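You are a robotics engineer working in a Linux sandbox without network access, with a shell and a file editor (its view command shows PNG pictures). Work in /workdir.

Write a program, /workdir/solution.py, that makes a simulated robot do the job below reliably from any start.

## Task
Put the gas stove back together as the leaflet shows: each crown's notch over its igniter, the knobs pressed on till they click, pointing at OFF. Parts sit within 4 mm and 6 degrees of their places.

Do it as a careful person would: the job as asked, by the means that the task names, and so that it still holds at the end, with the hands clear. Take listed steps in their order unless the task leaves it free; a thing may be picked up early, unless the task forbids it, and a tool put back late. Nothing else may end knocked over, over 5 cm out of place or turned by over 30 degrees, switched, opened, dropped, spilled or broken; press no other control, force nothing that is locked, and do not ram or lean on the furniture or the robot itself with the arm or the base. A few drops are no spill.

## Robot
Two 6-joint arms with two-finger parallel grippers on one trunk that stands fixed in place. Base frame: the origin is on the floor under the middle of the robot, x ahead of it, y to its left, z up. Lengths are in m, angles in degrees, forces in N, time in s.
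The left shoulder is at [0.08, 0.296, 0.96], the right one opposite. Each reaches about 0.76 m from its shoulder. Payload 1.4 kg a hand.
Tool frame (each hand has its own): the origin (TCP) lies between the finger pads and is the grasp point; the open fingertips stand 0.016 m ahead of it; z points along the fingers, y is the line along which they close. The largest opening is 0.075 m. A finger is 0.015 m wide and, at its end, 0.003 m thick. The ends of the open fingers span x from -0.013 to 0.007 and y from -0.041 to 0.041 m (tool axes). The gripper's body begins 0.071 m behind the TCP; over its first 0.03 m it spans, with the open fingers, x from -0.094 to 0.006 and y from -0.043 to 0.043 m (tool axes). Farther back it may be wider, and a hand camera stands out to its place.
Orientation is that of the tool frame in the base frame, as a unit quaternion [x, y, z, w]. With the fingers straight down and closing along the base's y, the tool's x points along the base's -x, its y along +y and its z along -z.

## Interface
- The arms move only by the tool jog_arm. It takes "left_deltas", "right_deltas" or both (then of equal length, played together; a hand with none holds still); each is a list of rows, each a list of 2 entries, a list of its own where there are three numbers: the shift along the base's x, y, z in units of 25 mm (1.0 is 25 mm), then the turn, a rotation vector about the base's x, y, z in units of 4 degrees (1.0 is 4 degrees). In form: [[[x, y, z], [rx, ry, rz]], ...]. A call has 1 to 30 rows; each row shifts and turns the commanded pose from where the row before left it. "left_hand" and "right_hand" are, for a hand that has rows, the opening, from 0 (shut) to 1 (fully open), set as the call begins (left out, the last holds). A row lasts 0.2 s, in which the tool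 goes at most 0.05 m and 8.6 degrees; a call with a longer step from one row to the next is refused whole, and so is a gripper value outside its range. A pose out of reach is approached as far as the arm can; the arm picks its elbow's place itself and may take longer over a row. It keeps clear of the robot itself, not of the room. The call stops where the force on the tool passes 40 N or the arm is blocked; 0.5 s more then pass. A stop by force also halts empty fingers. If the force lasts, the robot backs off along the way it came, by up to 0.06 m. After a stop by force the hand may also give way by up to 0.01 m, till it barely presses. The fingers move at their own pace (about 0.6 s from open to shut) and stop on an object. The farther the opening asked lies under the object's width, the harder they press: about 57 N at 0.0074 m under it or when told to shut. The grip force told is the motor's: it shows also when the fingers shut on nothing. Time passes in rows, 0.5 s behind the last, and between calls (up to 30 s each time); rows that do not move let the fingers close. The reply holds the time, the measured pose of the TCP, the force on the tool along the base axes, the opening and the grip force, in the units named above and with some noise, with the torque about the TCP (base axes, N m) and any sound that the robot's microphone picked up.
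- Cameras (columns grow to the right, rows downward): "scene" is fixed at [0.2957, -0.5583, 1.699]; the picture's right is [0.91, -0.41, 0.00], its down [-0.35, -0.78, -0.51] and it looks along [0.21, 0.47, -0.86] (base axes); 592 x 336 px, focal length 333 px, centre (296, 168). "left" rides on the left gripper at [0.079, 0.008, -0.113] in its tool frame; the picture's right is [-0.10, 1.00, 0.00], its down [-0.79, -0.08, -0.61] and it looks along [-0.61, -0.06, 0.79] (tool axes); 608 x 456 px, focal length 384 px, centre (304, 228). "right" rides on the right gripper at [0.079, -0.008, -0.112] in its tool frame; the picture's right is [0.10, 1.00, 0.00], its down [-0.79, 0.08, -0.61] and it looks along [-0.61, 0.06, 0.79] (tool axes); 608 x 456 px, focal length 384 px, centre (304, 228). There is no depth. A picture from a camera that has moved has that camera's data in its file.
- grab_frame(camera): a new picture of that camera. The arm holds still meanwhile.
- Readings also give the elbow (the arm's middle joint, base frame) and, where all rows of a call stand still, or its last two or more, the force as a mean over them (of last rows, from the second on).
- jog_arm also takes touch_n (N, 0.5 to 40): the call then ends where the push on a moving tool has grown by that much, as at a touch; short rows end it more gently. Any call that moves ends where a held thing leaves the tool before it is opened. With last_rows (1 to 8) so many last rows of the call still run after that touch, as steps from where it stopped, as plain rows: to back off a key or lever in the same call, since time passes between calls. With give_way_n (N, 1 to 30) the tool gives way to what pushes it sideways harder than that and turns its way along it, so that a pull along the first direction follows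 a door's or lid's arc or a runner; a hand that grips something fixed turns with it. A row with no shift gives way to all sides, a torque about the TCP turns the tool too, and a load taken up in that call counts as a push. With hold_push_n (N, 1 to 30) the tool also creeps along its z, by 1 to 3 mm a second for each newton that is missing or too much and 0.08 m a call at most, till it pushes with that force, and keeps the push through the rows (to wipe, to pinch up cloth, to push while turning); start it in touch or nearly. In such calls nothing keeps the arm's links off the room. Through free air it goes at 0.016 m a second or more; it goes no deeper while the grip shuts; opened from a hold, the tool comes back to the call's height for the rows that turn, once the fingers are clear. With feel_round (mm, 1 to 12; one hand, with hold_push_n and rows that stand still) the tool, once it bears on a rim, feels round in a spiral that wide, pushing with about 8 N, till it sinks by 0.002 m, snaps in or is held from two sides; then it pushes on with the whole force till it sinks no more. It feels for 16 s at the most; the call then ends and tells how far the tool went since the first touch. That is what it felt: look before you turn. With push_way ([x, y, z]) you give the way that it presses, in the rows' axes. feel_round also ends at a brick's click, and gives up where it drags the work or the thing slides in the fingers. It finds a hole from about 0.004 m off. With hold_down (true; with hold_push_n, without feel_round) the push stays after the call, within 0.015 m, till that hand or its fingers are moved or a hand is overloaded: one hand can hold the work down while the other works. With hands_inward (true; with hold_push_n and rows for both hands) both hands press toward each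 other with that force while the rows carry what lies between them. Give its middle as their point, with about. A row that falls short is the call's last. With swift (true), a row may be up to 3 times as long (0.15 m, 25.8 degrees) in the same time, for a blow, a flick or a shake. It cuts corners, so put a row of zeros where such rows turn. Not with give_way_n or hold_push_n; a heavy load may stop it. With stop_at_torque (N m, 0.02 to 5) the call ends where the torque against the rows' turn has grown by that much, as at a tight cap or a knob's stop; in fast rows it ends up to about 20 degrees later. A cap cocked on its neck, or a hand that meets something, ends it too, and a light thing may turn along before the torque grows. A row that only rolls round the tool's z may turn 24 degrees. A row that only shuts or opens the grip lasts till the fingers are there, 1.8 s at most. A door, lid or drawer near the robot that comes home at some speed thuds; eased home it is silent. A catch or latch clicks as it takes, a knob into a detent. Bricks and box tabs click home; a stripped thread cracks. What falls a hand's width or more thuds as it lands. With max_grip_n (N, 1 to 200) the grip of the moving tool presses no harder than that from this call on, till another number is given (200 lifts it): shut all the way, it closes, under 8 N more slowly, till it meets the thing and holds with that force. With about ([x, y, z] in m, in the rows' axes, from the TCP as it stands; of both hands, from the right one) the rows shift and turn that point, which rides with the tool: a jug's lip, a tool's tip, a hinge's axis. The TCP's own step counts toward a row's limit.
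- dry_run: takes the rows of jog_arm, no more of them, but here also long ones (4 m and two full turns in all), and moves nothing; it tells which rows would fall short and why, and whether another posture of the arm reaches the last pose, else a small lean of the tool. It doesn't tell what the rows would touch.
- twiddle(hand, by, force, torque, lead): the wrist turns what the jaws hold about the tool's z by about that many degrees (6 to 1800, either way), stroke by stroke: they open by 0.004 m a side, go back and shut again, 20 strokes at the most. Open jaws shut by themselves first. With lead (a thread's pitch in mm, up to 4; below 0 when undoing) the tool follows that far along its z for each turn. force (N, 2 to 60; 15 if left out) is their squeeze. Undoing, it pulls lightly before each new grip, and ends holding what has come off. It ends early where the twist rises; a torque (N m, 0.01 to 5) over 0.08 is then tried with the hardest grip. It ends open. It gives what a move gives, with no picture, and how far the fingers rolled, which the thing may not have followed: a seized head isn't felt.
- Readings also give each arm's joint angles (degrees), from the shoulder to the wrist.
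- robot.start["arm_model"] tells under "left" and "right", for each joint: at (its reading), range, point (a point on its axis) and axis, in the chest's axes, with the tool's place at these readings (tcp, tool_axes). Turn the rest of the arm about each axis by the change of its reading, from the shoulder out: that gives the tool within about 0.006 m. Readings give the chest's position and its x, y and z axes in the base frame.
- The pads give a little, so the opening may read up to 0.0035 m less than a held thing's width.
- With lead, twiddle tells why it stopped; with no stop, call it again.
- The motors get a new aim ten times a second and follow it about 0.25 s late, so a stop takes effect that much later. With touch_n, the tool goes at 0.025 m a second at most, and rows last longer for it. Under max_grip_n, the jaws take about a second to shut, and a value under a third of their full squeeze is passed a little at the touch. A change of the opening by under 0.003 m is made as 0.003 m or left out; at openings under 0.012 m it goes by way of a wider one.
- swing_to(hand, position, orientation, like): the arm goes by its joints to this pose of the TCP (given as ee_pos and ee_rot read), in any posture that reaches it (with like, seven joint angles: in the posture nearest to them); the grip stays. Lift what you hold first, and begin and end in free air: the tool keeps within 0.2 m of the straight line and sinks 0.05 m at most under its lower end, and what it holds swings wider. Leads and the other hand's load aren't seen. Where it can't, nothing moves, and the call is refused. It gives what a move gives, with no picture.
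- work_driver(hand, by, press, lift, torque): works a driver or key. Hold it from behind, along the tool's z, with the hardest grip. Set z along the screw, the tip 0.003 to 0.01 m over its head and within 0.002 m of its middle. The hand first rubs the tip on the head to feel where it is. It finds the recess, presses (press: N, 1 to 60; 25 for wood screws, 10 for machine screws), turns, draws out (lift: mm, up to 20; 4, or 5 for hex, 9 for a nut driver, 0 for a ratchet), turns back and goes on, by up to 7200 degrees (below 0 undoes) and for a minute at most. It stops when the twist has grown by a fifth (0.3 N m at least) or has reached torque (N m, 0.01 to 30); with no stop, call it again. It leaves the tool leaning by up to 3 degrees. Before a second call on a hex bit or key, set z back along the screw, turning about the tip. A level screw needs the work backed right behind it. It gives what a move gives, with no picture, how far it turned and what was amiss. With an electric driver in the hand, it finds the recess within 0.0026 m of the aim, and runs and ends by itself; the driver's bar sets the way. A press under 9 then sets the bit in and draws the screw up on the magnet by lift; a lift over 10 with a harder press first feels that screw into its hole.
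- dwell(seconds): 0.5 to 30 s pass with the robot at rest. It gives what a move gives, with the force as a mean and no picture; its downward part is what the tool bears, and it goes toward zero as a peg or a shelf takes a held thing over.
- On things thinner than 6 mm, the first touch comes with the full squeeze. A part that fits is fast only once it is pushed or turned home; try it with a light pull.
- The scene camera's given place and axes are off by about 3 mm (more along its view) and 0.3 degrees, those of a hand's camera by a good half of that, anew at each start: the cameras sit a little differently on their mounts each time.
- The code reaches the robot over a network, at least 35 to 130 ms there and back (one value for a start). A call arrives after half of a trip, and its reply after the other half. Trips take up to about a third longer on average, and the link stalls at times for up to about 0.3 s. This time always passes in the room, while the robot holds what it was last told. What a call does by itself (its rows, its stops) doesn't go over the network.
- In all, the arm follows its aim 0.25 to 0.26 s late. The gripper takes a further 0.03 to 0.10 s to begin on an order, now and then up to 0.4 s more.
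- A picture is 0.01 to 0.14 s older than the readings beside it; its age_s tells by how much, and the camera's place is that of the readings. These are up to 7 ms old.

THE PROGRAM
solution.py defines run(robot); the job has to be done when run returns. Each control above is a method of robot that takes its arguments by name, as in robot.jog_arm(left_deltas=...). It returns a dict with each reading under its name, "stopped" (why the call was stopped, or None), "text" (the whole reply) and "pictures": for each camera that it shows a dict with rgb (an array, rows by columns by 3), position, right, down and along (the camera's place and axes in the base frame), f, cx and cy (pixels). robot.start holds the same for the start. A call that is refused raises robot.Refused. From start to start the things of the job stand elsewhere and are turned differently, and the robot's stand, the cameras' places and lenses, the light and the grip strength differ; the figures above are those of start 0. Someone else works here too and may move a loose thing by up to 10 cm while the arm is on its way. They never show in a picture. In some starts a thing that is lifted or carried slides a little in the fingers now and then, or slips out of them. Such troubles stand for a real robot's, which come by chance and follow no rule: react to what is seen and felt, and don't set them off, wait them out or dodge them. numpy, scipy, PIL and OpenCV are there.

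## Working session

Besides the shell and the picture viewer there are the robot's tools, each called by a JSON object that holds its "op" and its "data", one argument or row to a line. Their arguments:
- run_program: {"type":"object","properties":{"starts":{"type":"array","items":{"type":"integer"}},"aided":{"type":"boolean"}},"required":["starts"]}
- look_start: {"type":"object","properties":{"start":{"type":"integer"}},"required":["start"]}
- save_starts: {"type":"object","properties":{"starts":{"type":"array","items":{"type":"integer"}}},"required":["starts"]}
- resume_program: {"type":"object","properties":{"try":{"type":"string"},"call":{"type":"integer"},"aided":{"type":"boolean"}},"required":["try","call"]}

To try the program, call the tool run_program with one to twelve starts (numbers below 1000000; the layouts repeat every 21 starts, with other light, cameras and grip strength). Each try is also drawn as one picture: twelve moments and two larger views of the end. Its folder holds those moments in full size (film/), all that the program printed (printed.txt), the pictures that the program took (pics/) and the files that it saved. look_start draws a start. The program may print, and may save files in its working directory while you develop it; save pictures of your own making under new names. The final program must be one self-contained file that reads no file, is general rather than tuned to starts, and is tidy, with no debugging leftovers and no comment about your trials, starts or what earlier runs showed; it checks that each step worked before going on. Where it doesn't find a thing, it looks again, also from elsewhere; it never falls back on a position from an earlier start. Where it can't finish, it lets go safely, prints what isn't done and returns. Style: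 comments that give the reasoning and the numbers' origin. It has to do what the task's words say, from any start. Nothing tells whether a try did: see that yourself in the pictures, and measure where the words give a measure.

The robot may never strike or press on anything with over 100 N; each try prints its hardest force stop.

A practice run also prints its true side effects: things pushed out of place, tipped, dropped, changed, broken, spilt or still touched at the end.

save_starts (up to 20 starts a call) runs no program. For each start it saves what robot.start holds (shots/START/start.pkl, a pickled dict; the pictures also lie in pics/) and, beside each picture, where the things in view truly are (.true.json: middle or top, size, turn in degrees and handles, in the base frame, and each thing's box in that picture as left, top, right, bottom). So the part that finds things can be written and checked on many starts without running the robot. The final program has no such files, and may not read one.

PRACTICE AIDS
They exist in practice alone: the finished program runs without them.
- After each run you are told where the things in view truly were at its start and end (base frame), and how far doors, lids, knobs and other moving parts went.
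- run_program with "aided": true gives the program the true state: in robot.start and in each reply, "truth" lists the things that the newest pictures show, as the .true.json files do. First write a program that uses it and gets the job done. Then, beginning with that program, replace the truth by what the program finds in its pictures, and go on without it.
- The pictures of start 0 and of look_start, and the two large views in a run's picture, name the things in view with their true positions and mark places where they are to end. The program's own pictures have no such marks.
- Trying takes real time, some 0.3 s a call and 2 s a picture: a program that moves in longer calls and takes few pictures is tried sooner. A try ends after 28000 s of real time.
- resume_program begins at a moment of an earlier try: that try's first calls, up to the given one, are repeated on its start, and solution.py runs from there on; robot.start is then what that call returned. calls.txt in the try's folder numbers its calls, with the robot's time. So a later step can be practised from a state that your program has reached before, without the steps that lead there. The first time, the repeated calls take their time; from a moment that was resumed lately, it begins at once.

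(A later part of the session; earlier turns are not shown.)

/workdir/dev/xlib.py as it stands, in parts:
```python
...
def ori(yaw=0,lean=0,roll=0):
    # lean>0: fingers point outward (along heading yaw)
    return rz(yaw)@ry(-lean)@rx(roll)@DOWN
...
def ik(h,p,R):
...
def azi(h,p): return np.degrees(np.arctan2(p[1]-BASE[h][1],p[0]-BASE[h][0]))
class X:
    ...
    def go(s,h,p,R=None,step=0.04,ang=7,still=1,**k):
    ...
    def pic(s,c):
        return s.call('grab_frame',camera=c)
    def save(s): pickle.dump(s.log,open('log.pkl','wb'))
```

{"op": "run_program", "data": {
  "starts": [0],
  "aided": true
}}

```text
start 0: the program ran to its end; ended at 43 s after 46 calls; force stops 0; side effects: none; picture: runs/005_start0/film.png
truly, at the start (base frame, m): gas stove middle [0.606, -0.025, 0.776], turned -89.0 degrees; large burner crown middle [0.409, -0.073, 0.751], turned 120.0 degrees; large burner cap middle [0.351, -0.289, 0.746], turned -155.0 degrees; square pan support middle [0.567, 0.274, 0.762], turned -107.0 degrees; small burner crown middle [0.497, -0.438, 0.751], turned -48.0 degrees; small burner cap middle [0.558, -0.338, 0.746], turned -106.0 degrees; square pan support middle [0.399, 0.328, 0.762], turned 168.0 degrees; medium burner crown middle [0.443, -0.288, 0.751], turned 15.0 degrees; medium burner cap middle [0.612, -0.417, 0.746], turned 108.0 degrees; square pan support middle [0.776, -0.377, 0.762], turned 156.0 degrees; control knob middle [0.388, 0.04, 0.751], turned -122.0 degrees; control knob middle [0.366, -0.175, 0.751], turned 142.0 degrees; control knob middle [0.526, 0.456, 0.751], turned -103.0 degrees
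truly, at the end (base frame, m): gas stove middle [0.606, -0.025, 0.776], turned -89.0 degrees; large burner crown middle [0.409, -0.073, 0.751], turned 120.0 degrees; large burner cap middle [0.351, -0.289, 0.746], turned -155.0 degrees; square pan support middle [0.567, 0.274, 0.762], turned -107.0 degrees; small burner crown middle [0.497, -0.438, 0.751], turned -48.0 degrees; small burner cap middle [0.558, -0.338, 0.746], turned -106.0 degrees; square pan support middle [0.399, 0.328, 0.762], turned 168.0 degrees; medium burner crown middle [0.443, -0.288, 0.751], turned 15.0 degrees; medium burner cap middle [0.612, -0.417, 0.746], turned 108.0 degrees; square pan support middle [0.776, -0.377, 0.762], turned 156.0 degrees; control knob middle [0.388, 0.04, 0.751], turned -122.0 degrees; control knob middle [0.366, -0.175, 0.751], turned 142.0 degrees; gas stove leaflet middle [0.852, -0.028, 0.873], turned -91.0 degrees
  0.55 -0.23] F [-2.5, -1.4, -0.9] stop None t 9.5 []
11 right go [ 0.5  -0.15  0.82] err mm [ 1.6 -2.6  1.7] deg [-0.11 -0.39 -0.  ] F [1.9, -0.2, -0.1] stop None t 11.0 []
13 right go [ 0.49  -0.025  0.83 ] err mm [-2.   0.5  4.5] deg [ 0.54  0.05 -0.3 ] F [-5.4, -4.2, -0.4] stop None t 12.7 []
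15 right go [ 0.55  -0.025  0.85 ] err mm [-1.   1.4  3.4] deg [ 0.27 -0.06  0.12] F [-4.1, -1.4, -0.5] stop None t 14.0 []
17 right go [ 0.6   -0.025  0.85 ] err mm [-0.9  1.8  1.2] deg [ 0.11 -0.2   0.06] F [-0.6, -0.8, -0.6] stop None t 15.3 []
19 right go [ 0.35 -0.35  0.95] err mm [ 2.5 -1.2 -1.3] deg [0.11 0.23 0.  ] F [2.0, -0.3, -0.8] stop None t 18.4 []
20 right go [ 0.43  -0.288  0.8  ] err mm [ 0.   1.1 -0.8] deg [ 0.23 -0.23  0.11] F [-1.6, 0.5, 0.6] stop None t 20.2 []
22 right go [ 0.39  -0.288  0.785] err mm [ 1.3  0.1 -1.1] deg [0.09 0.19 0.13] F [2.9, -1.0, -0.4] stop None t 21.7 []
24 right go [ 0.4  -0.35  0.88] err mm [ 0.2 -0.1 -0.6] deg [ 0.11  0.   -0.23] F [-1.3, 0.9, -1.0] stop None t 23.2 []
25 right go [ 0.48  -0.438  0.8  ] err mm [ 1.6 -0.9 -0.3] deg [-0.11 -0.34  0.  ] F [-11.0, 2.3, 0.8] stop None t 24.8 []
27 right go [ 0.52  -0.338  0.79 ] err mm [ 1.5 -1.5 -2.3] deg [-0.21  0.41 -0.14] F [2.1, -0.1, -1.2] stop None t 26.3 []
29 right go [ 0.4  -0.25  0.88] err mm [ 1. -2.  1.] deg [-0.11  0.34  0.11] F [2.2, -0.2, -0.5] stop None t 28.2 []
30 right go [ 0.35  -0.175  0.79 ] err mm [ 0.4 -1.3  0.8] deg [0.23 0.11 0.  ] F [0.0, -0.2, 0.5] stop None t 29.8 []
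32 right go [ 0.33  -0.175  0.78 ] err mm [ 0.5 -1.8 -0.7] deg [-0.11  0.19 -0.02] F [1.5, 0.9, 0.7] stop None t 31.3 []
34 right go [ 0.35 -0.35  0.95] err mm [-0.7 -0.5  0. ] deg [-0.23 -0.11  0.23] F [3.5, -1.1, 0.9] stop None t 33.6 []
35 left go [0.38  0.328 0.86 ] err mm [2.2 2.3 0.9] deg [ 0.34 -0.34  0.23] F [-1.8, 0.0, -0.7] stop None t 35.2 []
37 left go [0.33  0.328 0.82 ] err mm [ 0.   0.5 -0.7] deg [-0.09  0.42 -0.13] F [6.1, -0.7, -0.4] stop None t 36.8 []
39 left go [0.42 0.2  0.9 ] err mm [ 0.8  0.2 -0.6] deg [ 0.   -0.34 -0.11] F [-1.8, 1.4, 0.0] stop None t 38.7 []
40 left go [0.47  0.105 0.88 ] err mm [-0.7  1.3  1.8] deg [-0.34 -0.39 -0.13] F [-2.8, 1.0, -1.4] stop None t 40.1 []
42 left go [0.56  0.105 0.85 ] err mm [ 0.4 -1.2  3.7] deg [-0.2  -0.41 -0.16] F [0.2, -0.5, 0.9] stop None t 41.6 []
44 left go [0.49  0.105 0.83 ] err mm [ 0.4  1.3 -2. ] deg [0.22 0.13 0.13] F [8.2, -2.8, -0.2] stop None t 43.1 []
skip [0.62, 0.05, 1.0] 38 None 0.5544717667802187
```

```bash
cd /workdir; head -12 runs/005_start0/printed.txt; cat > dev/sheet.py <<'E'
import sys,cv2,numpy as np,glob,os
def sheet(files,out,cols=3,scale=1.0,flip=True):
    ims=[]
    for f in files:
        im=cv2.imread(f) if isinstance(f,str) else f
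        if flip and im.shape[0]==456: im=im[::-1,::-1].copy()
        im=cv2.resize(im,(int(608*scale),int(456*scale)),interpolation=cv2.INTER_AREA if scale<1 else cv2.INTER_CUBIC)
        if isinstance(f,str): cv2.putText(im,os.path.basename(f)[:-4],(5,20),0,0.6,(0,255,255),2)
        ims.append(im)
    while len(ims)%cols: ims.append(np.zeros_like(ims[0]))
    cv2.imwrite(out,np.vstack([np.hstack(ims[i:i+cols]) for i in range(0,len(ims),cols)]))
if __name__=='__main__':
    run=sys.argv[1]; cols=int(sys.argv[2]); sc=float(sys.argv[3])
    fs=[]
    allf=sorted(glob.glob(glob.glob(f'runs/{run}*')[0]+'/pics/*.png'))
    for a in sys.argv[4:]:
        lo,hi=(a.split('-')*2)[:2]
        fs+=[f for f in allf if int(lo)<=int(os.path.basename(f).split('_')[0])<=int(hi)]
    sheet(fs,'dev/s.png',cols,sc)
E
python3 dev/sheet.py 005 3 1 1-18
```

```text
1 right go [ 0.3  -0.4   0.97] err mm [-0.3 -1.6  1.4] deg [-0.   -0.23 -0.34] F [0.1, 1.6, 0.4] stop None t 1.0 []
2 left go [0.3  0.35 0.97] err mm [ 1.2 -0.5 -2.2] deg [0.23 0.34 0.12] F [1.9, 0.7, 0.8] stop None t 2.4 []
3 right go [ 0.5 -0.1  1. ] err mm [ 0.6 -2.1  0.6] deg [ 0.25 -0.07 -0.06] F [-0.1, -0.3, 0.9] stop None t 5.2 []
skip [0.6, -0.1, 0.98] 30 None 0.54129041500929
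skip [0.6, -0.02, 1.0] 38 None 0.5529679671253793
skip [0.66, -0.1, 0.95] 42 None 0.5303460904691669
skip [0.45, -0.05, 0.95] 5 None 0.5185514358883699
5 right go [ 0.48 -0.15  0.9 ] err mm [ 1.4  1.6 -4.4] deg [-0.34 -0.09 -0.01] F [2.8, 1.3, 0.4] stop None t 6.9 []
7 right go [ 0.53 -0.15  0.87] err mm [-0.1 -1.1 -0.6] deg [ 0.24 -0.17 -0.09] F [-1.4, -0.6, 0.5] stop None t 8.2 []
9 right go [ 0.56 -0.15  0.84] err mm [-1.4  0.  -3.8] deg [ 0.04  0.55 -0.23] F [-2.5, -1.4, -0.9] stop None t 9.5 []
11 right go [ 0.5  -0.15  0.82] err mm [ 1.6 -2.6  1.7] deg [-0.11 -0.39 -0.  ] F [1.9, -0.2, -0.1] stop None t 11.0 []
13 right go [ 0.49  -0.025  0.83 ] err mm [-2.   0.5  4.5] deg [ 0.54  0.05 -0.3 ] F [-5.4, -4.2, -0.4] stop None t 12.7 []
```

View /workdir/dev/s.png

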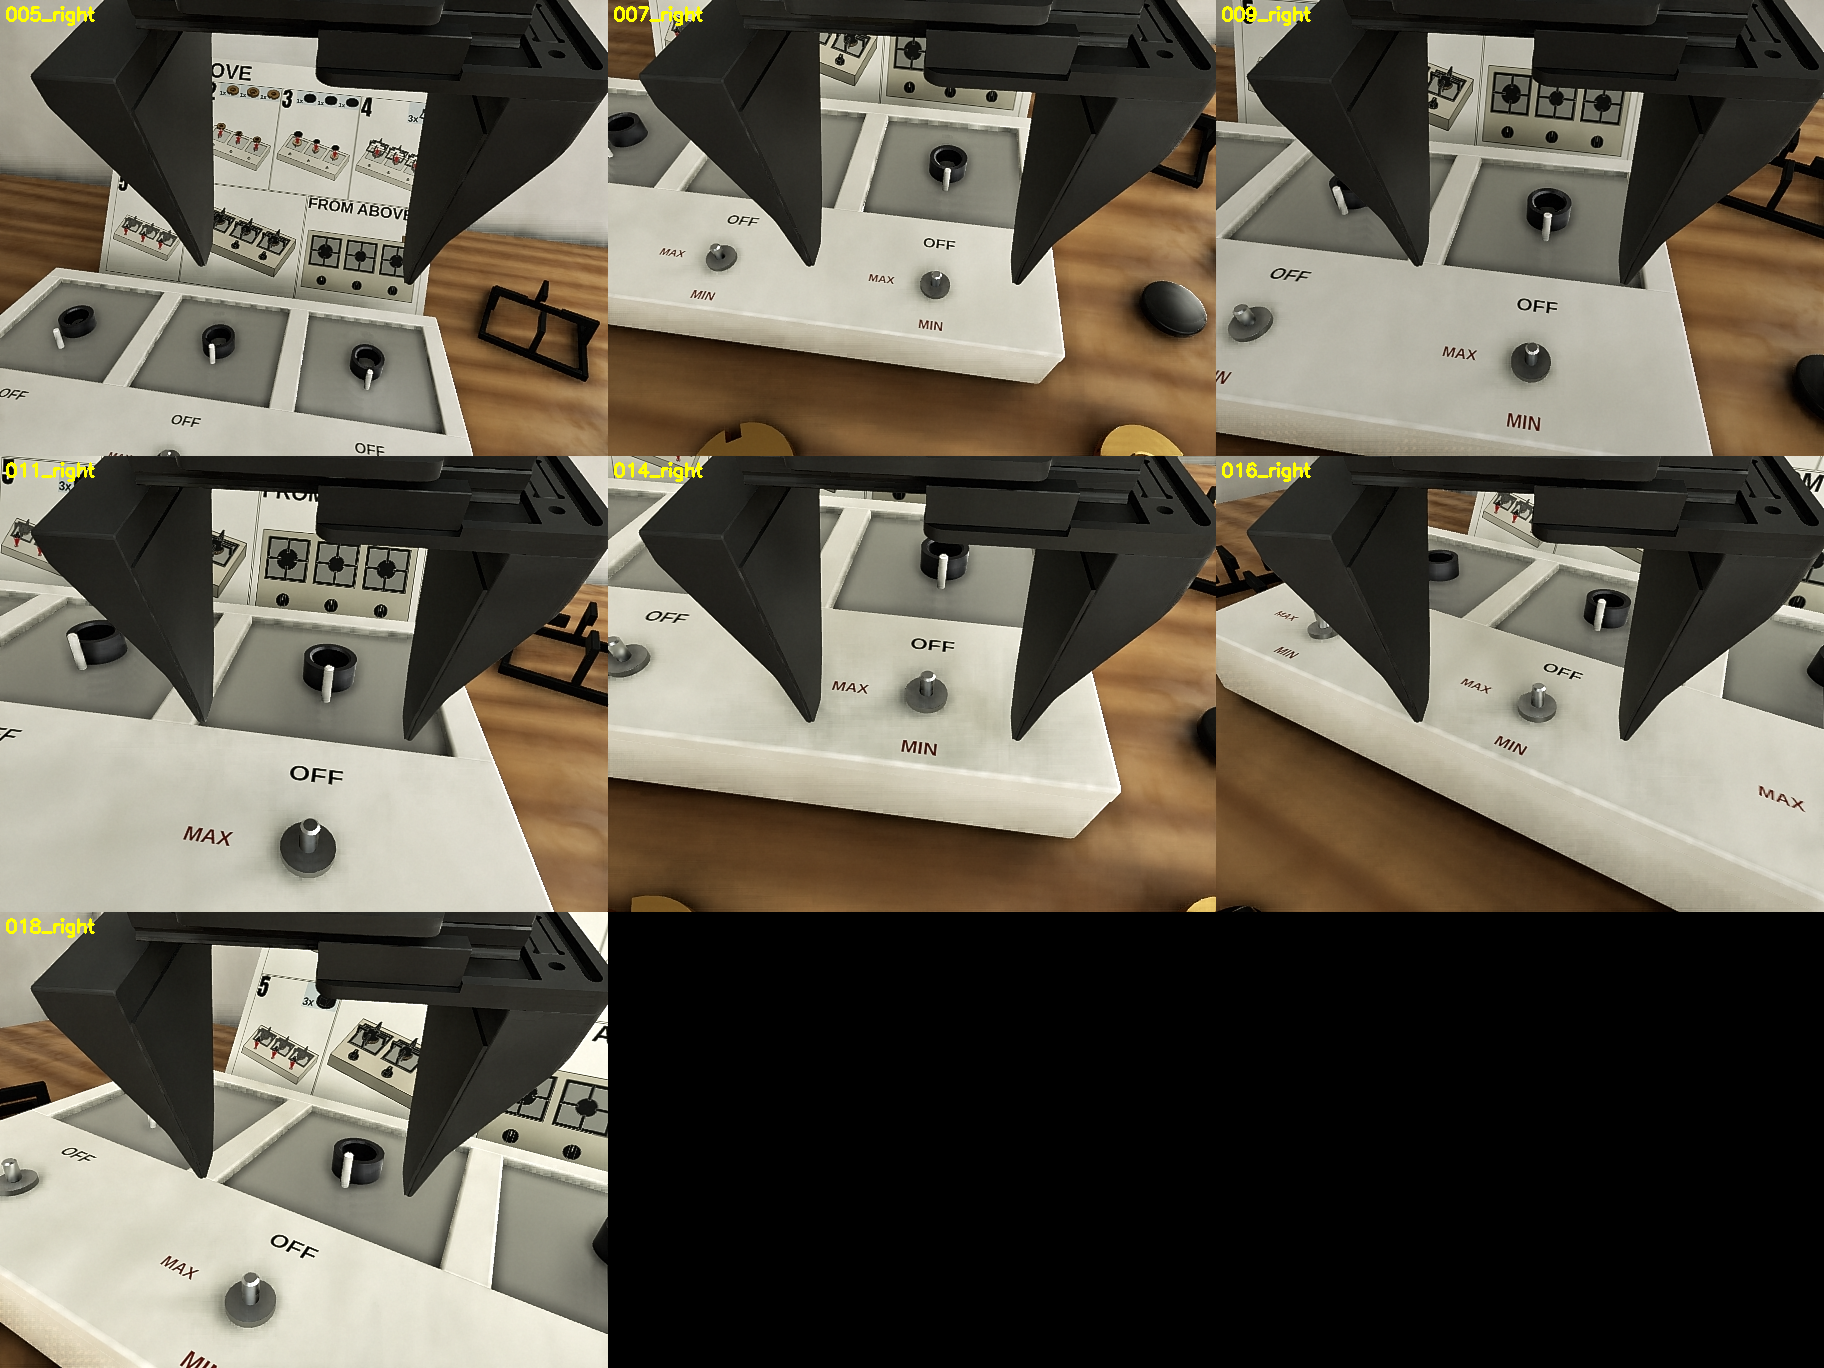

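```bash
cd /workdir; python3 dev/sheet.py 005 3 1 19-45
```

```text
(no output)
```

View /workdir/dev/s.png

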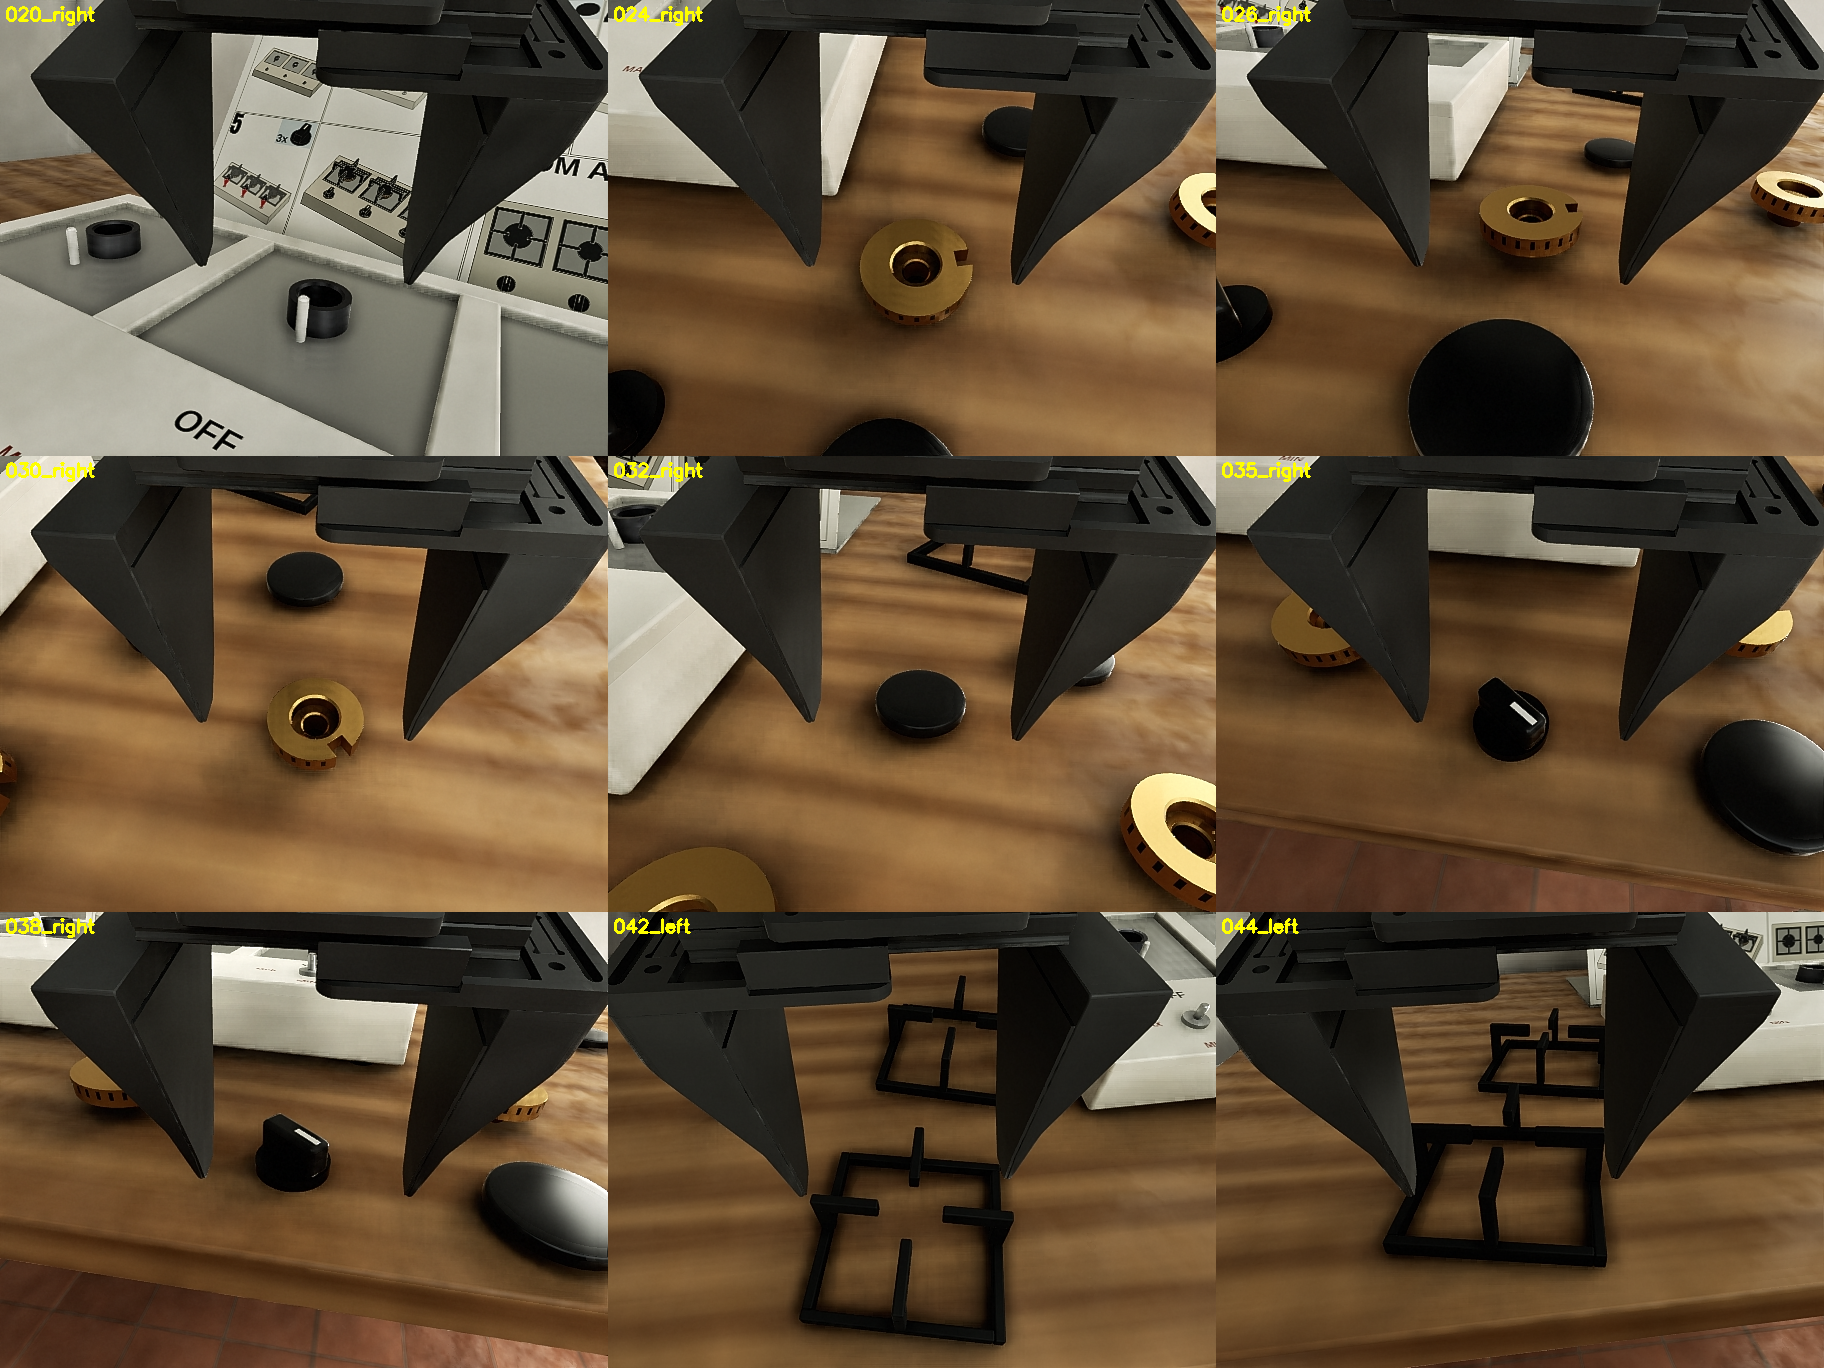

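```bash
cd /workdir; cat > dev/body.py <<'E'
def run(robot):
    x=X(robot)
    def V(h,p,lean,yaw=None,**k):
        R=ori(azi(h,p) if yaw is None else yaw,lean)
        q,d=ik(h,p,R)
        if q is None or abs(q[3])>87 or abs(q[5])>116: print('skip',p,lean,q,d); return
        x.go(h,p,R,**k); x.pic(h)
    st=[t for t in robot.start['truth'] if t['name']=='gas stove'][0]; c=np.array(st['centre']); 
    try:
        x.go('right',[0.30,-0.40,0.97]); x.go('left',[0.30,0.35,0.97])
        x.go('right',[0.5,-0.2,1.0],ori(0,25))
        V('right',[0.66,c[1]-0.04,1.06],62,10)
        V('right',[0.70,c[1]-0.08,1.04],65,5)
        V('right',[0.52,c[1]-0.03,0.99],28,5)
        x.go('right',[0.30,-0.40,0.97],ori(0,0))
        x.go('left',[0.5,0.2,1.0],ori(0,25))
        V('left',[0.70,c[1]+0.10,1.06],66,-5)
        V('left',[0.52,c[1]+0.06,0.99],28,-5)
    finally: x.save()
E
cat dev/xlib.py dev/body.py > solution.py
```

```text
(no output)
```

{"op": "run_program", "data": {
  "starts": [0,1,8],
  "aided": true
}}

```text
start 0: the program ran to its end; ended at 16 s after 11 calls; force stops 0; side effects: none; picture: runs/006_start0/film.png
truly, at the start (base frame, m): gas stove middle [0.606, -0.025, 0.776], turned -89.0 degrees; large burner crown middle [0.409, -0.073, 0.751], turned 120.0 degrees; large burner cap middle [0.351, -0.289, 0.746], turned -155.0 degrees; square pan support middle [0.567, 0.274, 0.762], turned -107.0 degrees; small burner crown middle [0.497, -0.438, 0.751], turned -48.0 degrees; small burner cap middle [0.558, -0.338, 0.746], turned -106.0 degrees; square pan support middle [0.399, 0.328, 0.762], turned 168.0 degrees; medium burner crown middle [0.443, -0.288, 0.751], turned 15.0 degrees; medium burner cap middle [0.612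, -0.417, 0.746], turned 108.0 degrees; square pan support middle [0.776, -0.377, 0.762], turned 156.0 degrees; control knob middle [0.388, 0.04, 0.751], turned -122.0 degrees; control knob middle [0.366, -0.175, 0.751], turned 142.0 degrees; control knob middle [0.526, 0.456, 0.751], turned -103.0 degrees
truly, at the end (base frame, m): gas stove middle [0.606, -0.025, 0.776], turned -89.0 degrees; large burner crown middle [0.409, -0.073, 0.751], turned 120.0 degrees; large burner cap middle [0.351, -0.289, 0.746], turned -155.0 degrees; square pan support middle [0.567, 0.274, 0.762], turned -107.0 degrees; small burner crown middle [0.497, -0.438, 0.751], turned -48.0 degrees; small burner cap middle [0.558, -0.338, 0.746], turned -106.0 degrees; square pan support middle [0.399, 0.328, 0.762], turned 168.0 degrees; medium burner crown middle [0.443, -0.288, 0.751], turned 15.0 degrees; medium burner cap middle [0.612, -0.417, 0.746], turned 108.0 degrees; square pan support middle [0.776, -0.377, 0.762], turned 156.0 degrees; control knob middle [0.388, 0.04, 0.751], turned -122.0 degrees; control knob middle [0.366, -0.175, 0.751], turned 142.0 degrees; control knob middle [0.526, 0.456, 0.751], turned -103.0 degrees
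1 right go [ 0.3  -0.4   0.97] err mm [-0.1 -0.9  1.6] deg [-0.   -0.12 -0.11] F [-1.2, 0.1, -2.1] stop None t 1.0 []
2 left go [0.3  0.35 0.97] err mm [ 0.8 -0.9 -2. ] deg [0.23 0.34 0.  ] F [1.8, -0.3, 0.6] stop None t 2.4 []
3 right go [ 0.5 -0.2  1. ] err mm [-2.1 -2.9 -0.1] deg [0.   0.18 0.  ] F [-1.4, -0.3, -0.6] stop None t 4.8 []
4 right go [ 0.66  -0.065  1.06 ] err mm [ 0.1 -2.5  0.3] deg [ 0.12  0.18 -0.42] F [-13.0, -5.6, -5.6] stop None t 6.8 []
6 right go [ 0.7   -0.105  1.04 ] err mm [-1.6 -4.1  1.6] deg [ 0.4  -0.14  0.14] F [-2.4, -1.9, -0.8] stop None t 8.1 []
8 right go [ 0.52  -0.055  0.99 ] err mm [-1.3 -1.1  0.3] deg [-0.3  -0.17  0.  ] F [-2.2, -2.0, -1.9] stop None t 10.2 []
10 right go [ 0.3  -0.4   0.97] err mm [ 1.8 -0.2  0.7] deg [ 0.    0.   -0.23] F [1.2, 0.0, 0.3] stop None t 13.3 []
11 left go [0.5 0.2 1. ] err mm [0.  1.7 2.7] deg [-0.14 -0.07  0.09] F [-5.1, 1.8, -1.2] stop None t 15.5 []
skip [0.7, np.float64(0.07500000000000001), 1.06] 66 None 0.5211079739764325
skip [0.52, np.float64(0.034999999999999996), 0.99] 28 None 0.5170772160439764

start 1: the program ran to its end; ended at 16 s after 11 calls; force stops 0; side effects: none; picture: runs/006_start1/film.png
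truly, at the start (base frame, m): gas stove middle [0.595, -0.074, 0.776], turned -98.0 degrees; large burner crown middle [0.374, 0.008, 0.751], turned 139.0 degrees; large burner cap middle [0.392, -0.161, 0.746], turned -66.0 degrees; square pan support middle [0.614, 0.256, 0.762], turned 9.0 degrees; small burner crown middle [0.474, -0.513, 0.751], turned 88.0 degrees; small burner cap middle [0.493, -0.585, 0.746], turned -156.0 degrees; square pan support middle [0.458, 0.272, 0.762], turned -15.0 degrees; medium burner crown middle [0.501, -0.365, 0.751], turned -7.0 degrees; medium burner cap middle [0.374, -0.375, 0.746], turned 63.0 degrees; square pan support middle [0.721, -0.502, 0.762], turned -5.0 degrees; control knob middle [0.376, 0.107, 0.751], turned 69.0 degrees; control knob middle [0.389, -0.299, 0.751], turned -24.0 degrees; control knob middle [0.462, 0.421, 0.751], turned -111.0 degrees
truly, at the end (base frame, m): gas stove middle [0.595, -0.074, 0.776], turned -98.0 degrees; large burner crown middle [0.374, 0.008, 0.751], turned 139.0 degrees; large burner cap middle [0.392, -0.161, 0.746], turned -66.0 degrees; square pan support middle [0.614, 0.256, 0.762], turned 9.0 degrees; small burner crown middle [0.474, -0.513, 0.751], turned 88.0 degrees; small burner cap middle [0.493, -0.585, 0.746], turned -156.0 degrees; square pan support middle [0.458, 0.272, 0.762], turned -15.0 degrees; medium burner crown middle [0.501, -0.365, 0.751], turned -7.0 degrees; medium burner cap middle [0.374, -0.375, 0.746], turned 63.0 degrees; square pan support middle [0.721, -0.502, 0.762], turned -5.0 degrees; control knob middle [0.376, 0.107, 0.751], turned 69.0 degrees; control knob middle [0.389, -0.299, 0.751], turned -24.0 degrees; control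 knob middle [0.462, 0.421, 0.751], turned -111.0 degrees
1 right go [ 0.3  -0.4   0.97] err mm [-0.1  0.   1.1] deg [ 0.11 -0.34  0.12] F [0.5, 0.2, 1.0] stop None t 1.2 []
2 left go [0.3  0.35 0.97] err mm [-0.8  0.   0.4] deg [ 0.34 -0.    0.11] F [-2.0, 0.1, 0.6] stop None t 3.1 []
3 right go [ 0.5 -0.2  1. ] err mm [-0.4  0.5  3.2] deg [ 0.31 -0.07  0.19] F [-1.4, -1.0, -1.4] stop None t 5.5 []
4 right go [ 0.66  -0.114  1.06 ] err mm [-3.2 -1.9  4.9] deg [ 0.28 -0.06 -0.21] F [5.5, 1.8, 1.4] stop None t 7.4 []
6 right go [ 0.7   -0.154  1.04 ] err mm [-2.4 -0.5  3.8] deg [0.13 0.11 0.12] F [-3.6, -0.8, -0.9] stop None t 8.6 []
8 right go [ 0.52  -0.104  0.99 ] err mm [-1.  -0.3 -0.8] deg [-0.19 -0.05  0.03] F [1.1, -0.9, -1.4] stop None t 10.7 []
10 right go [ 0.3  -0.4   0.97] err mm [ 1.4 -0.1  0.6] deg [ 0.   -0.11 -0.23] F [1.8, -1.1, 0.4] stop None t 13.5 []
11 left go [0.5 0.2 1. ] err mm [-1.4  0.7  2.7] deg [ 0.05  0.18 -0.22] F [-2.9, 1.1, -1.7] stop None t 15.6 []
skip [0.7, np.float64(0.02600000000000001), 1.06] 66 None 0.5403201555871702
skip [0.52, np.float64(-0.013999999999999999), 0.99] 28 None 0.5421413434259174

start 8: the program ran to its end; ended at 16 s after 11 calls; force stops 0; side effects: none; picture: runs/006_start8/film.png
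truly, at the start (base frame, m): gas stove middle [0.656, -0.064, 0.776], turned -90.0 degrees; large burner crown middle [0.42, 0.053, 0.751], turned -119.0 degrees; large burner cap middle [0.459, -0.125, 0.746], turned -20.0 degrees; square pan support middle [0.676, 0.29, 0.762], turned 54.0 degrees; small burner crown middle [0.511, -0.525, 0.751], turned -108.0 degrees; small burner cap middle [0.454, -0.445, 0.746], turned 63.0 degrees; square pan support middle [0.497, 0.249, 0.762], turned 67.0 degrees; medium burner crown middle [0.506, -0.321, 0.751], turned -108.0 degrees; medium burner cap middle [0.451, -0.216, 0.746], turned -90.0 degrees; square pan support middle [0.65, -0.516, 0.762], turned -157.0 degrees; control knob middle [0.424, 0.138, 0.751], turned 94.0 degrees; control knob middle [0.431, -0.359, 0.751], turned 87.0 degrees; control knob middle [0.526, 0.367, 0.751], turned 3.0 degrees
truly, at the end (base frame, m): gas stove middle [0.656, -0.064, 0.776], turned -90.0 degrees; large burner crown middle [0.42, 0.053, 0.751], turned -119.0 degrees; large burner cap middle [0.459, -0.125, 0.746], turned -20.0 degrees; square pan support middle [0.676, 0.29, 0.762], turned 54.0 degrees; small burner crown middle [0.511, -0.525, 0.751], turned -108.0 degrees; small burner cap middle [0.454, -0.445, 0.746], turned 63.0 degrees; square pan support middle [0.497, 0.249, 0.762], turned 67.0 degrees; medium burner crown middle [0.506, -0.321, 0.751], turned -108.0 degrees; medium burner cap middle [0.451, -0.216, 0.746], turned -90.0 degrees; square pan support middle [0.65, -0.516, 0.762], turned -157.0 degrees; control knob middle [0.424, 0.138, 0.751], turned 94.0 degrees; control knob middle [0.431, -0.359, 0.751], turned 87.0 degrees; control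 knob middle [0.526, 0.367, 0.751], turned 3.0 degrees
1 right go [ 0.3  -0.4   0.97] err mm [-1.2 -0.8  0.4] deg [ 0.23  0.   -0.  ] F [-1.0, 0.1, -0.5] stop None t 1.2 []
2 left go [0.3  0.35 0.97] err mm [0.9 1.4 2.5] deg [ 0.69 -0.23  0.11] F [0.1, -0.3, 0.2] stop None t 3.1 []
3 right go [ 0.5 -0.2  1. ] err mm [0.5 0.1 0.8] deg [ 0.11 -0.18  0.02] F [-3.7, -1.3, -1.0] stop None t 5.5 []
4 right go [ 0.66  -0.104  1.06 ] err mm [-0.5 -0.2  3.3] deg [ 0.45 -0.2  -0.24] F [-9.1, -3.7, -3.6] stop None t 7.4 []
6 right go [ 0.7   -0.144  1.04 ] err mm [-2.1  1.7  0.9] deg [0.17 0.01 0.27] F [-0.2, -0.7, 0.7] stop None t 8.7 []
8 right go [ 0.52  -0.094  0.99 ] err mm [ 1.2 -3.9 -1.5] deg [-0.33  0.08  0.11] F [5.7, 1.1, 2.1] stop None t 10.7 []
10 right go [ 0.3  -0.4   0.97] err mm [-1.3 -1.3  1.6] deg [ 0.11  0.   -0.11] F [-1.6, 1.0, -1.8] stop None t 13.5 []
11 left go [0.5 0.2 1. ] err mm [-2.  -0.2  0.1] deg [-0.31  0.18 -0.19] F [-2.6, 2.2, -2.0] stop None t 15.7 []
skip [0.7, np.float64(0.036000000000000004), 1.06] 66 None 0.5361245087942244
skip [0.52, np.float64(-0.0040000000000000036), 0.99] 28 None 0.5367682329134482
```

```bash
cd /workdir; ls runs/006_start0/pics/*.png; python3 - <<'E'
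import sys,glob; sys.path.insert(0,'dev')
from sheet import *
fs=[]
for s in (0,1,8): fs+=sorted(glob.glob(f'runs/006_start{s}/pics/*_right.png'))[1:]
sheet(fs,'dev/s.png',3,1.0)
E
```

```text
runs/006_start0/pics/000_left.png
runs/006_start0/pics/000_right.png
runs/006_start0/pics/000_scene.png
runs/006_start0/pics/006_right.png
runs/006_start0/pics/008_right.png
runs/006_start0/pics/010_right.png
```

View /workdir/dev/s.png

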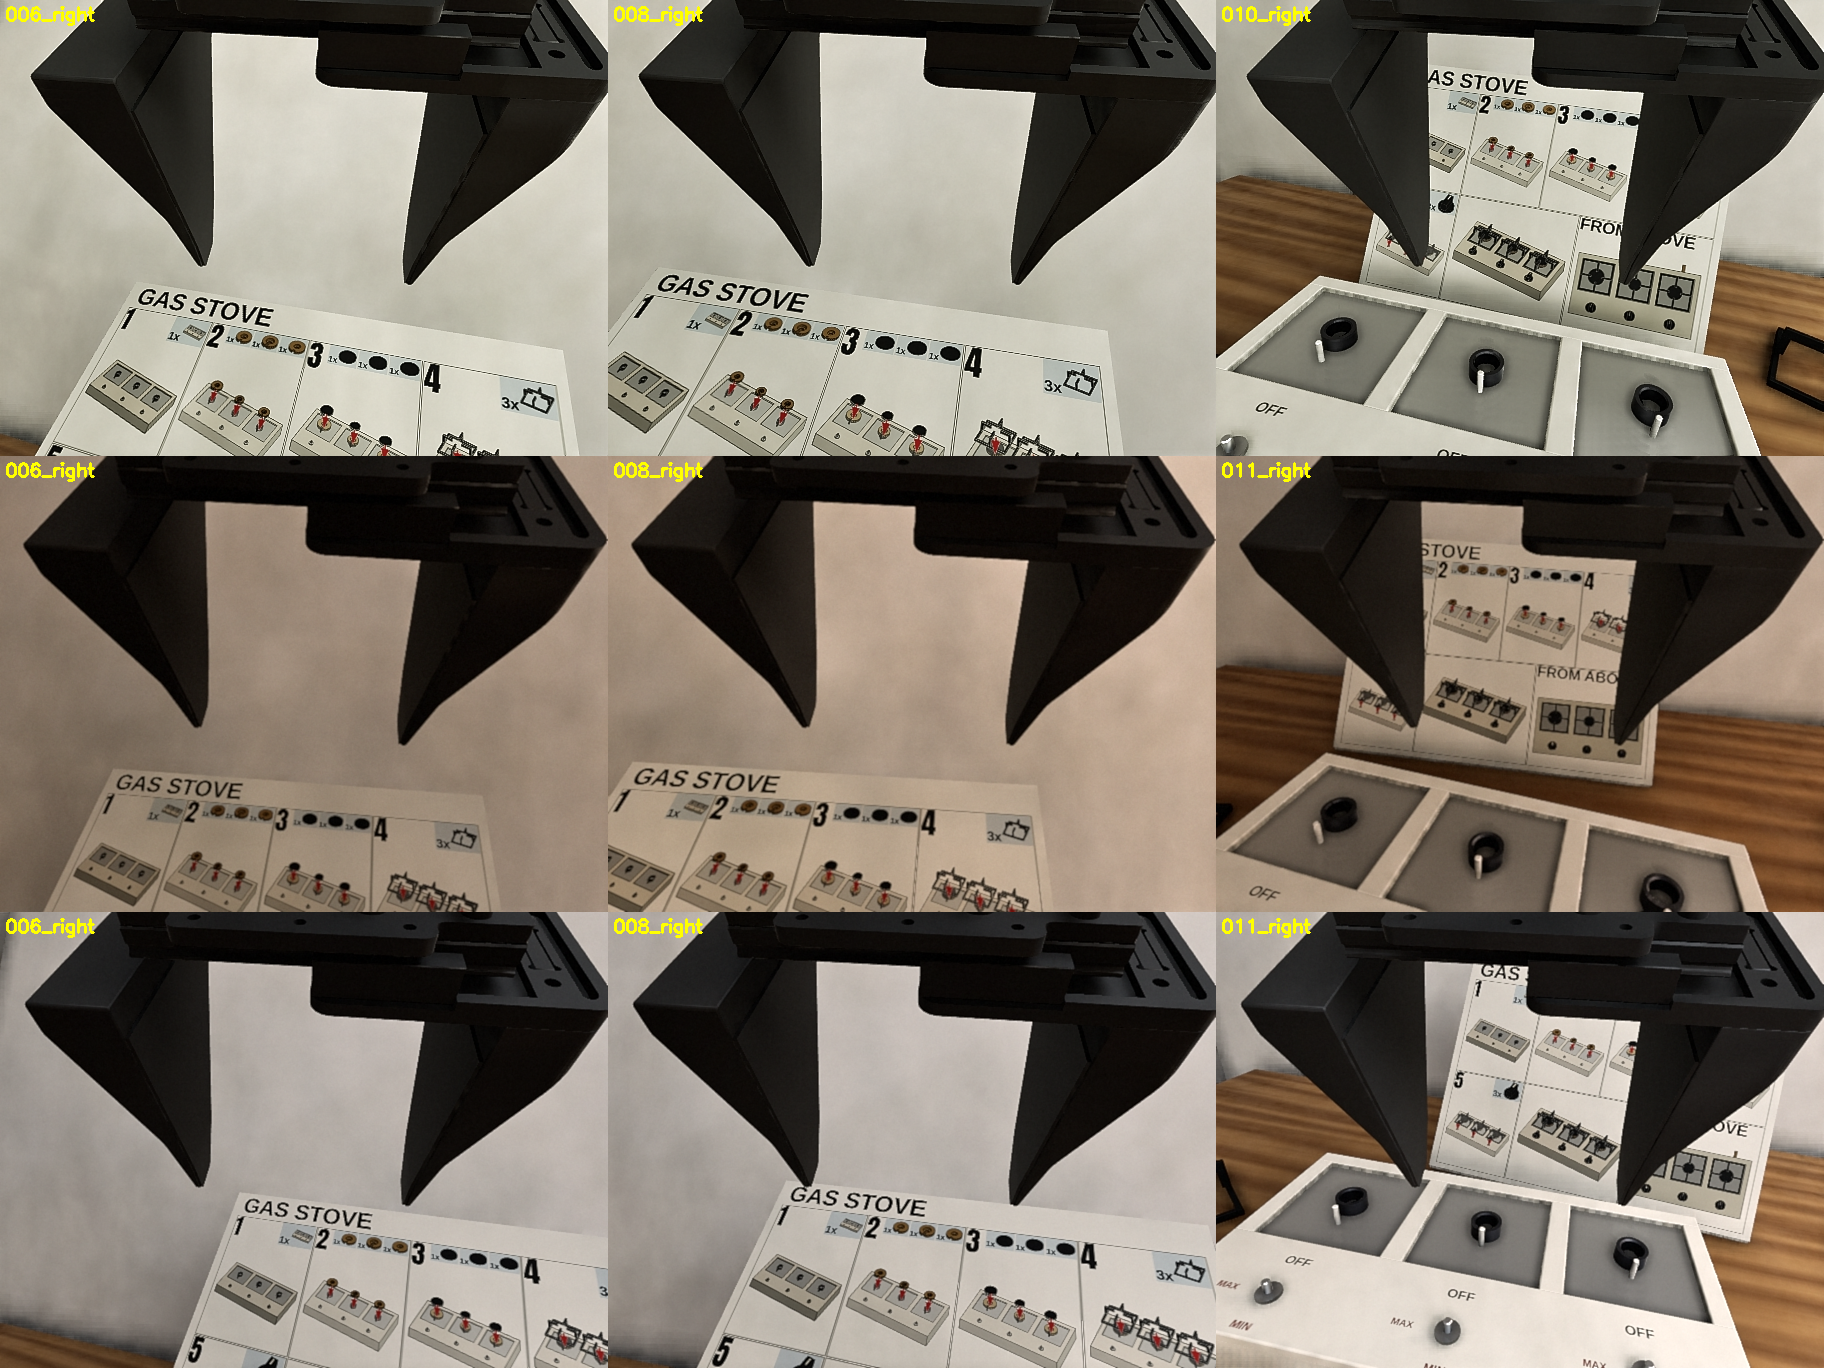

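```bash
cd /workdir; python3 - <<'E'
import cv2,numpy as np
def crop(f,x0,y0,x1,y1,s):
    im=cv2.imread(f)[::-1,::-1]
    return cv2.resize(im[y0:y1,x0:x1].copy(),None,fx=s,fy=s,interpolation=cv2.INTER_CUBIC)
P='runs/005_start0/pics/'
a=[crop(P+'011_right.png',245,60,425,180,3.3),crop(P+'020_right.png',428,180,608,300,3.3),crop(P+'020_right.png',215,110,395,230,3.3)]
b=[crop(P+'011_right.png',265,350,355,410,6.6),crop(P+'020_right.png',275,275,365,350-15,6.6),crop(P+'024_right.png',240,215,390,315+0,3.96)]
c=[crop(P+'026_right.png',255,180,375,260,4.95),crop(P+'038_right.png',230,198,350,278,4.95),crop(P+'032_right.png',255,205,375,285,4.95)]
d=[crop(P+'026_right.png',518,165,608,225,6.6),crop(P+'035_right.png',235,215,370,305,4.4),crop(P+'018_right.png',205,350,295,410,6.6)]
R=lambda l:np.hstack([cv2.resize(i,(594,396)) for i in l])
cv2.imwrite('dev/s.png',np.vstack([R(a),R(b),R(c),R(d)]))
E
```

```text
(no output)
```

View /workdir/dev/s.png

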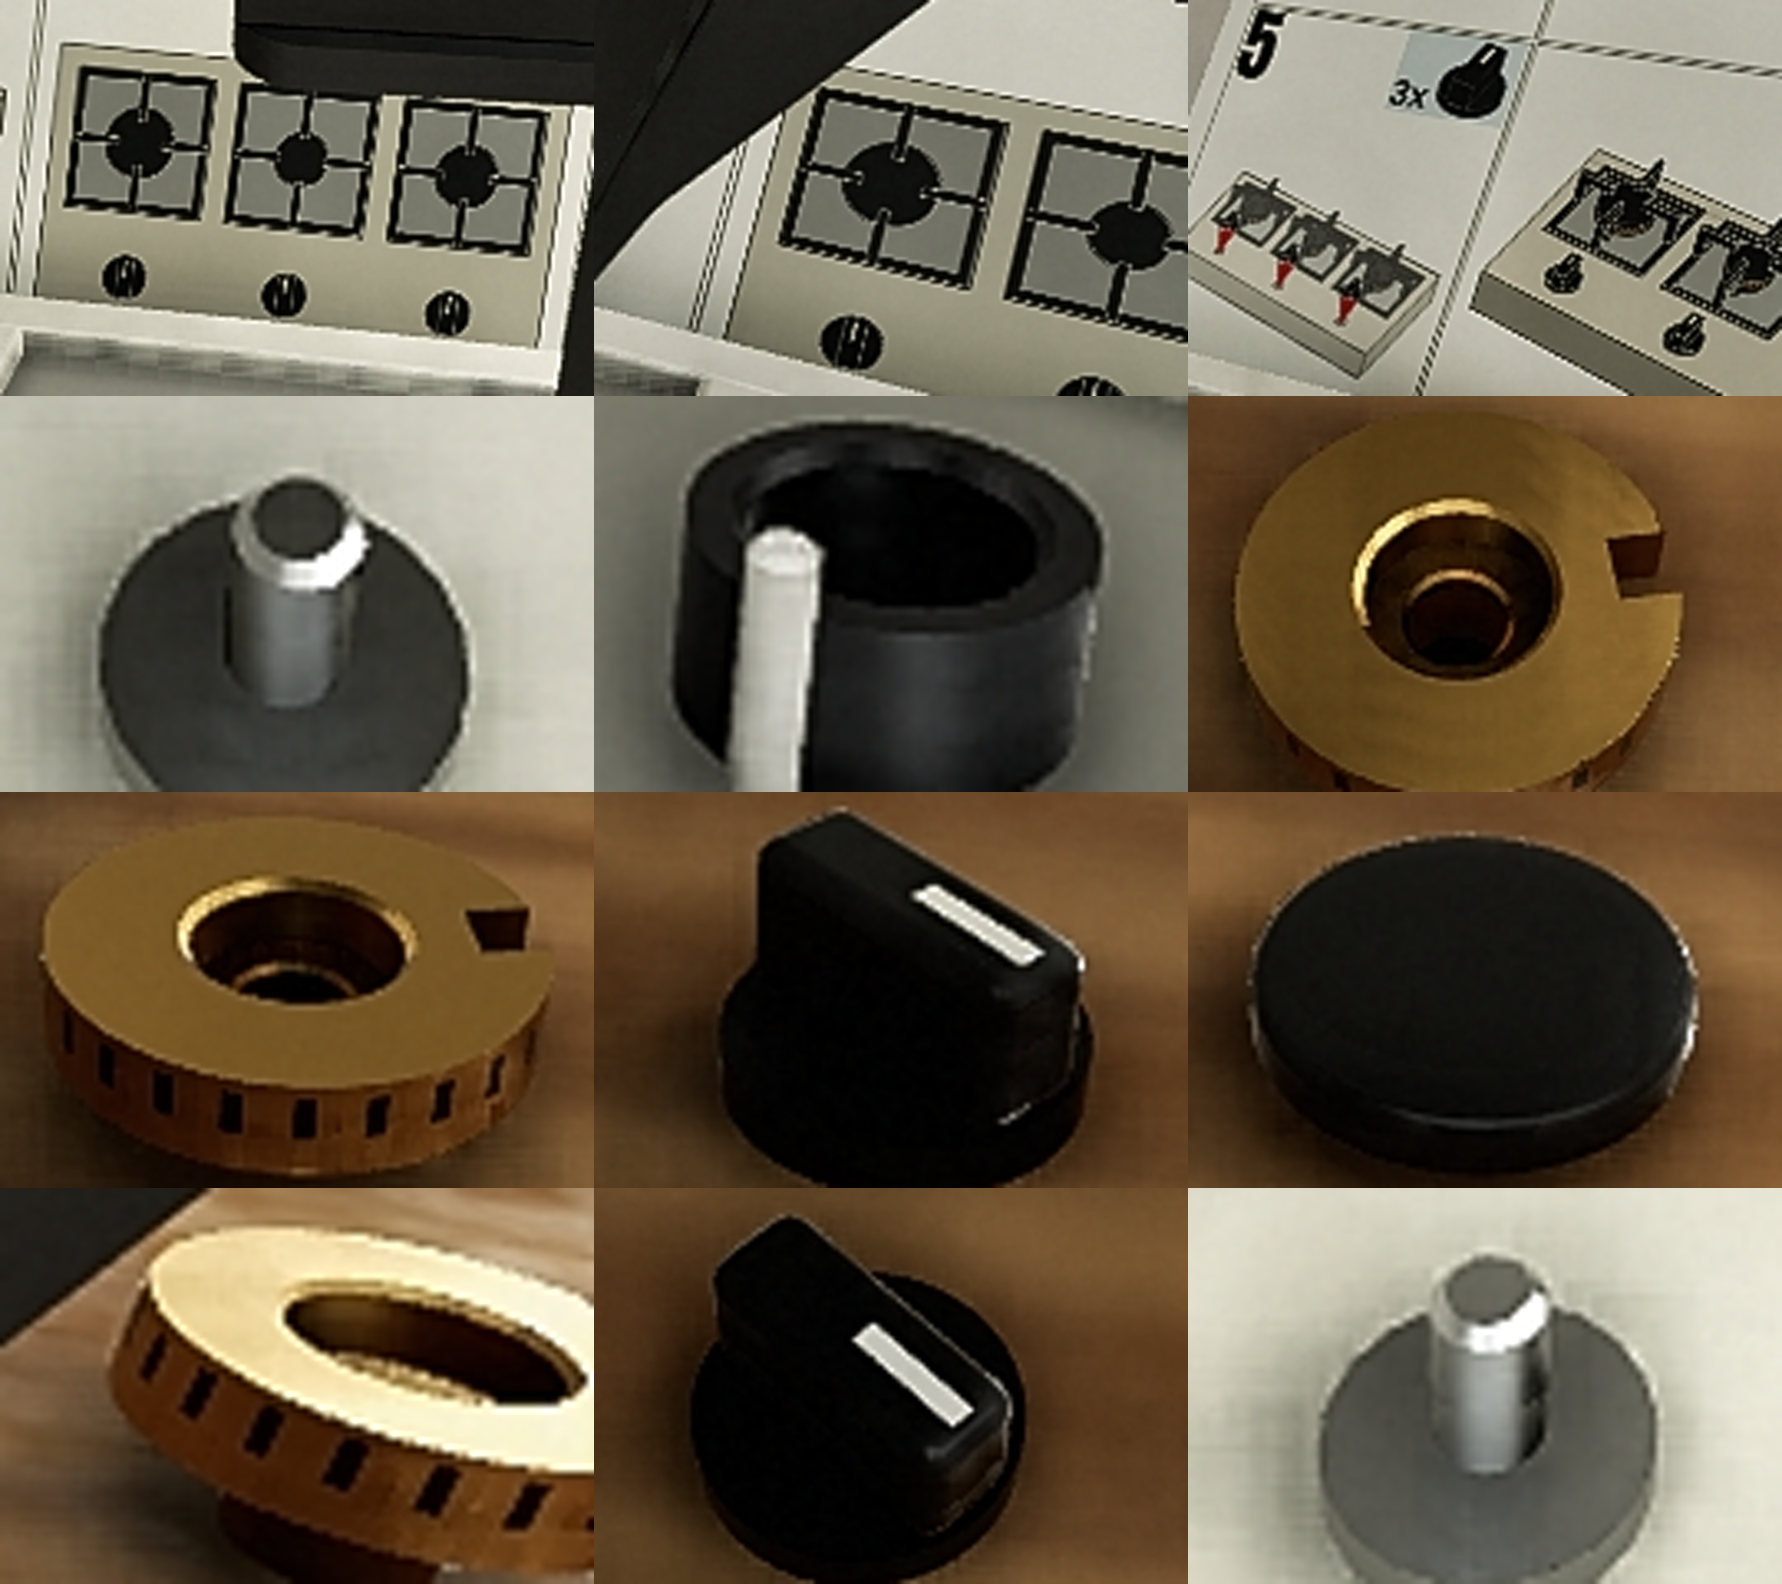

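```bash
cd /workdir; python3 - <<'E'
import cv2,numpy as np
def crop(f,x0,y0,x1,y1,s):
    im=cv2.imread(f)[::-1,::-1]
    return cv2.resize(im[y0:y1,x0:x1].copy(),None,fx=s,fy=s,interpolation=cv2.INTER_CUBIC)
P='runs/005_start0/pics/'
a=crop(P+'020_right.png',90,190,608,456,3)
b=crop(P+'007_right.png',0,90,518,400,3)
cv2.imwrite('dev/s.png',np.vstack([a,b]))
E
```

```text
(no output)
```

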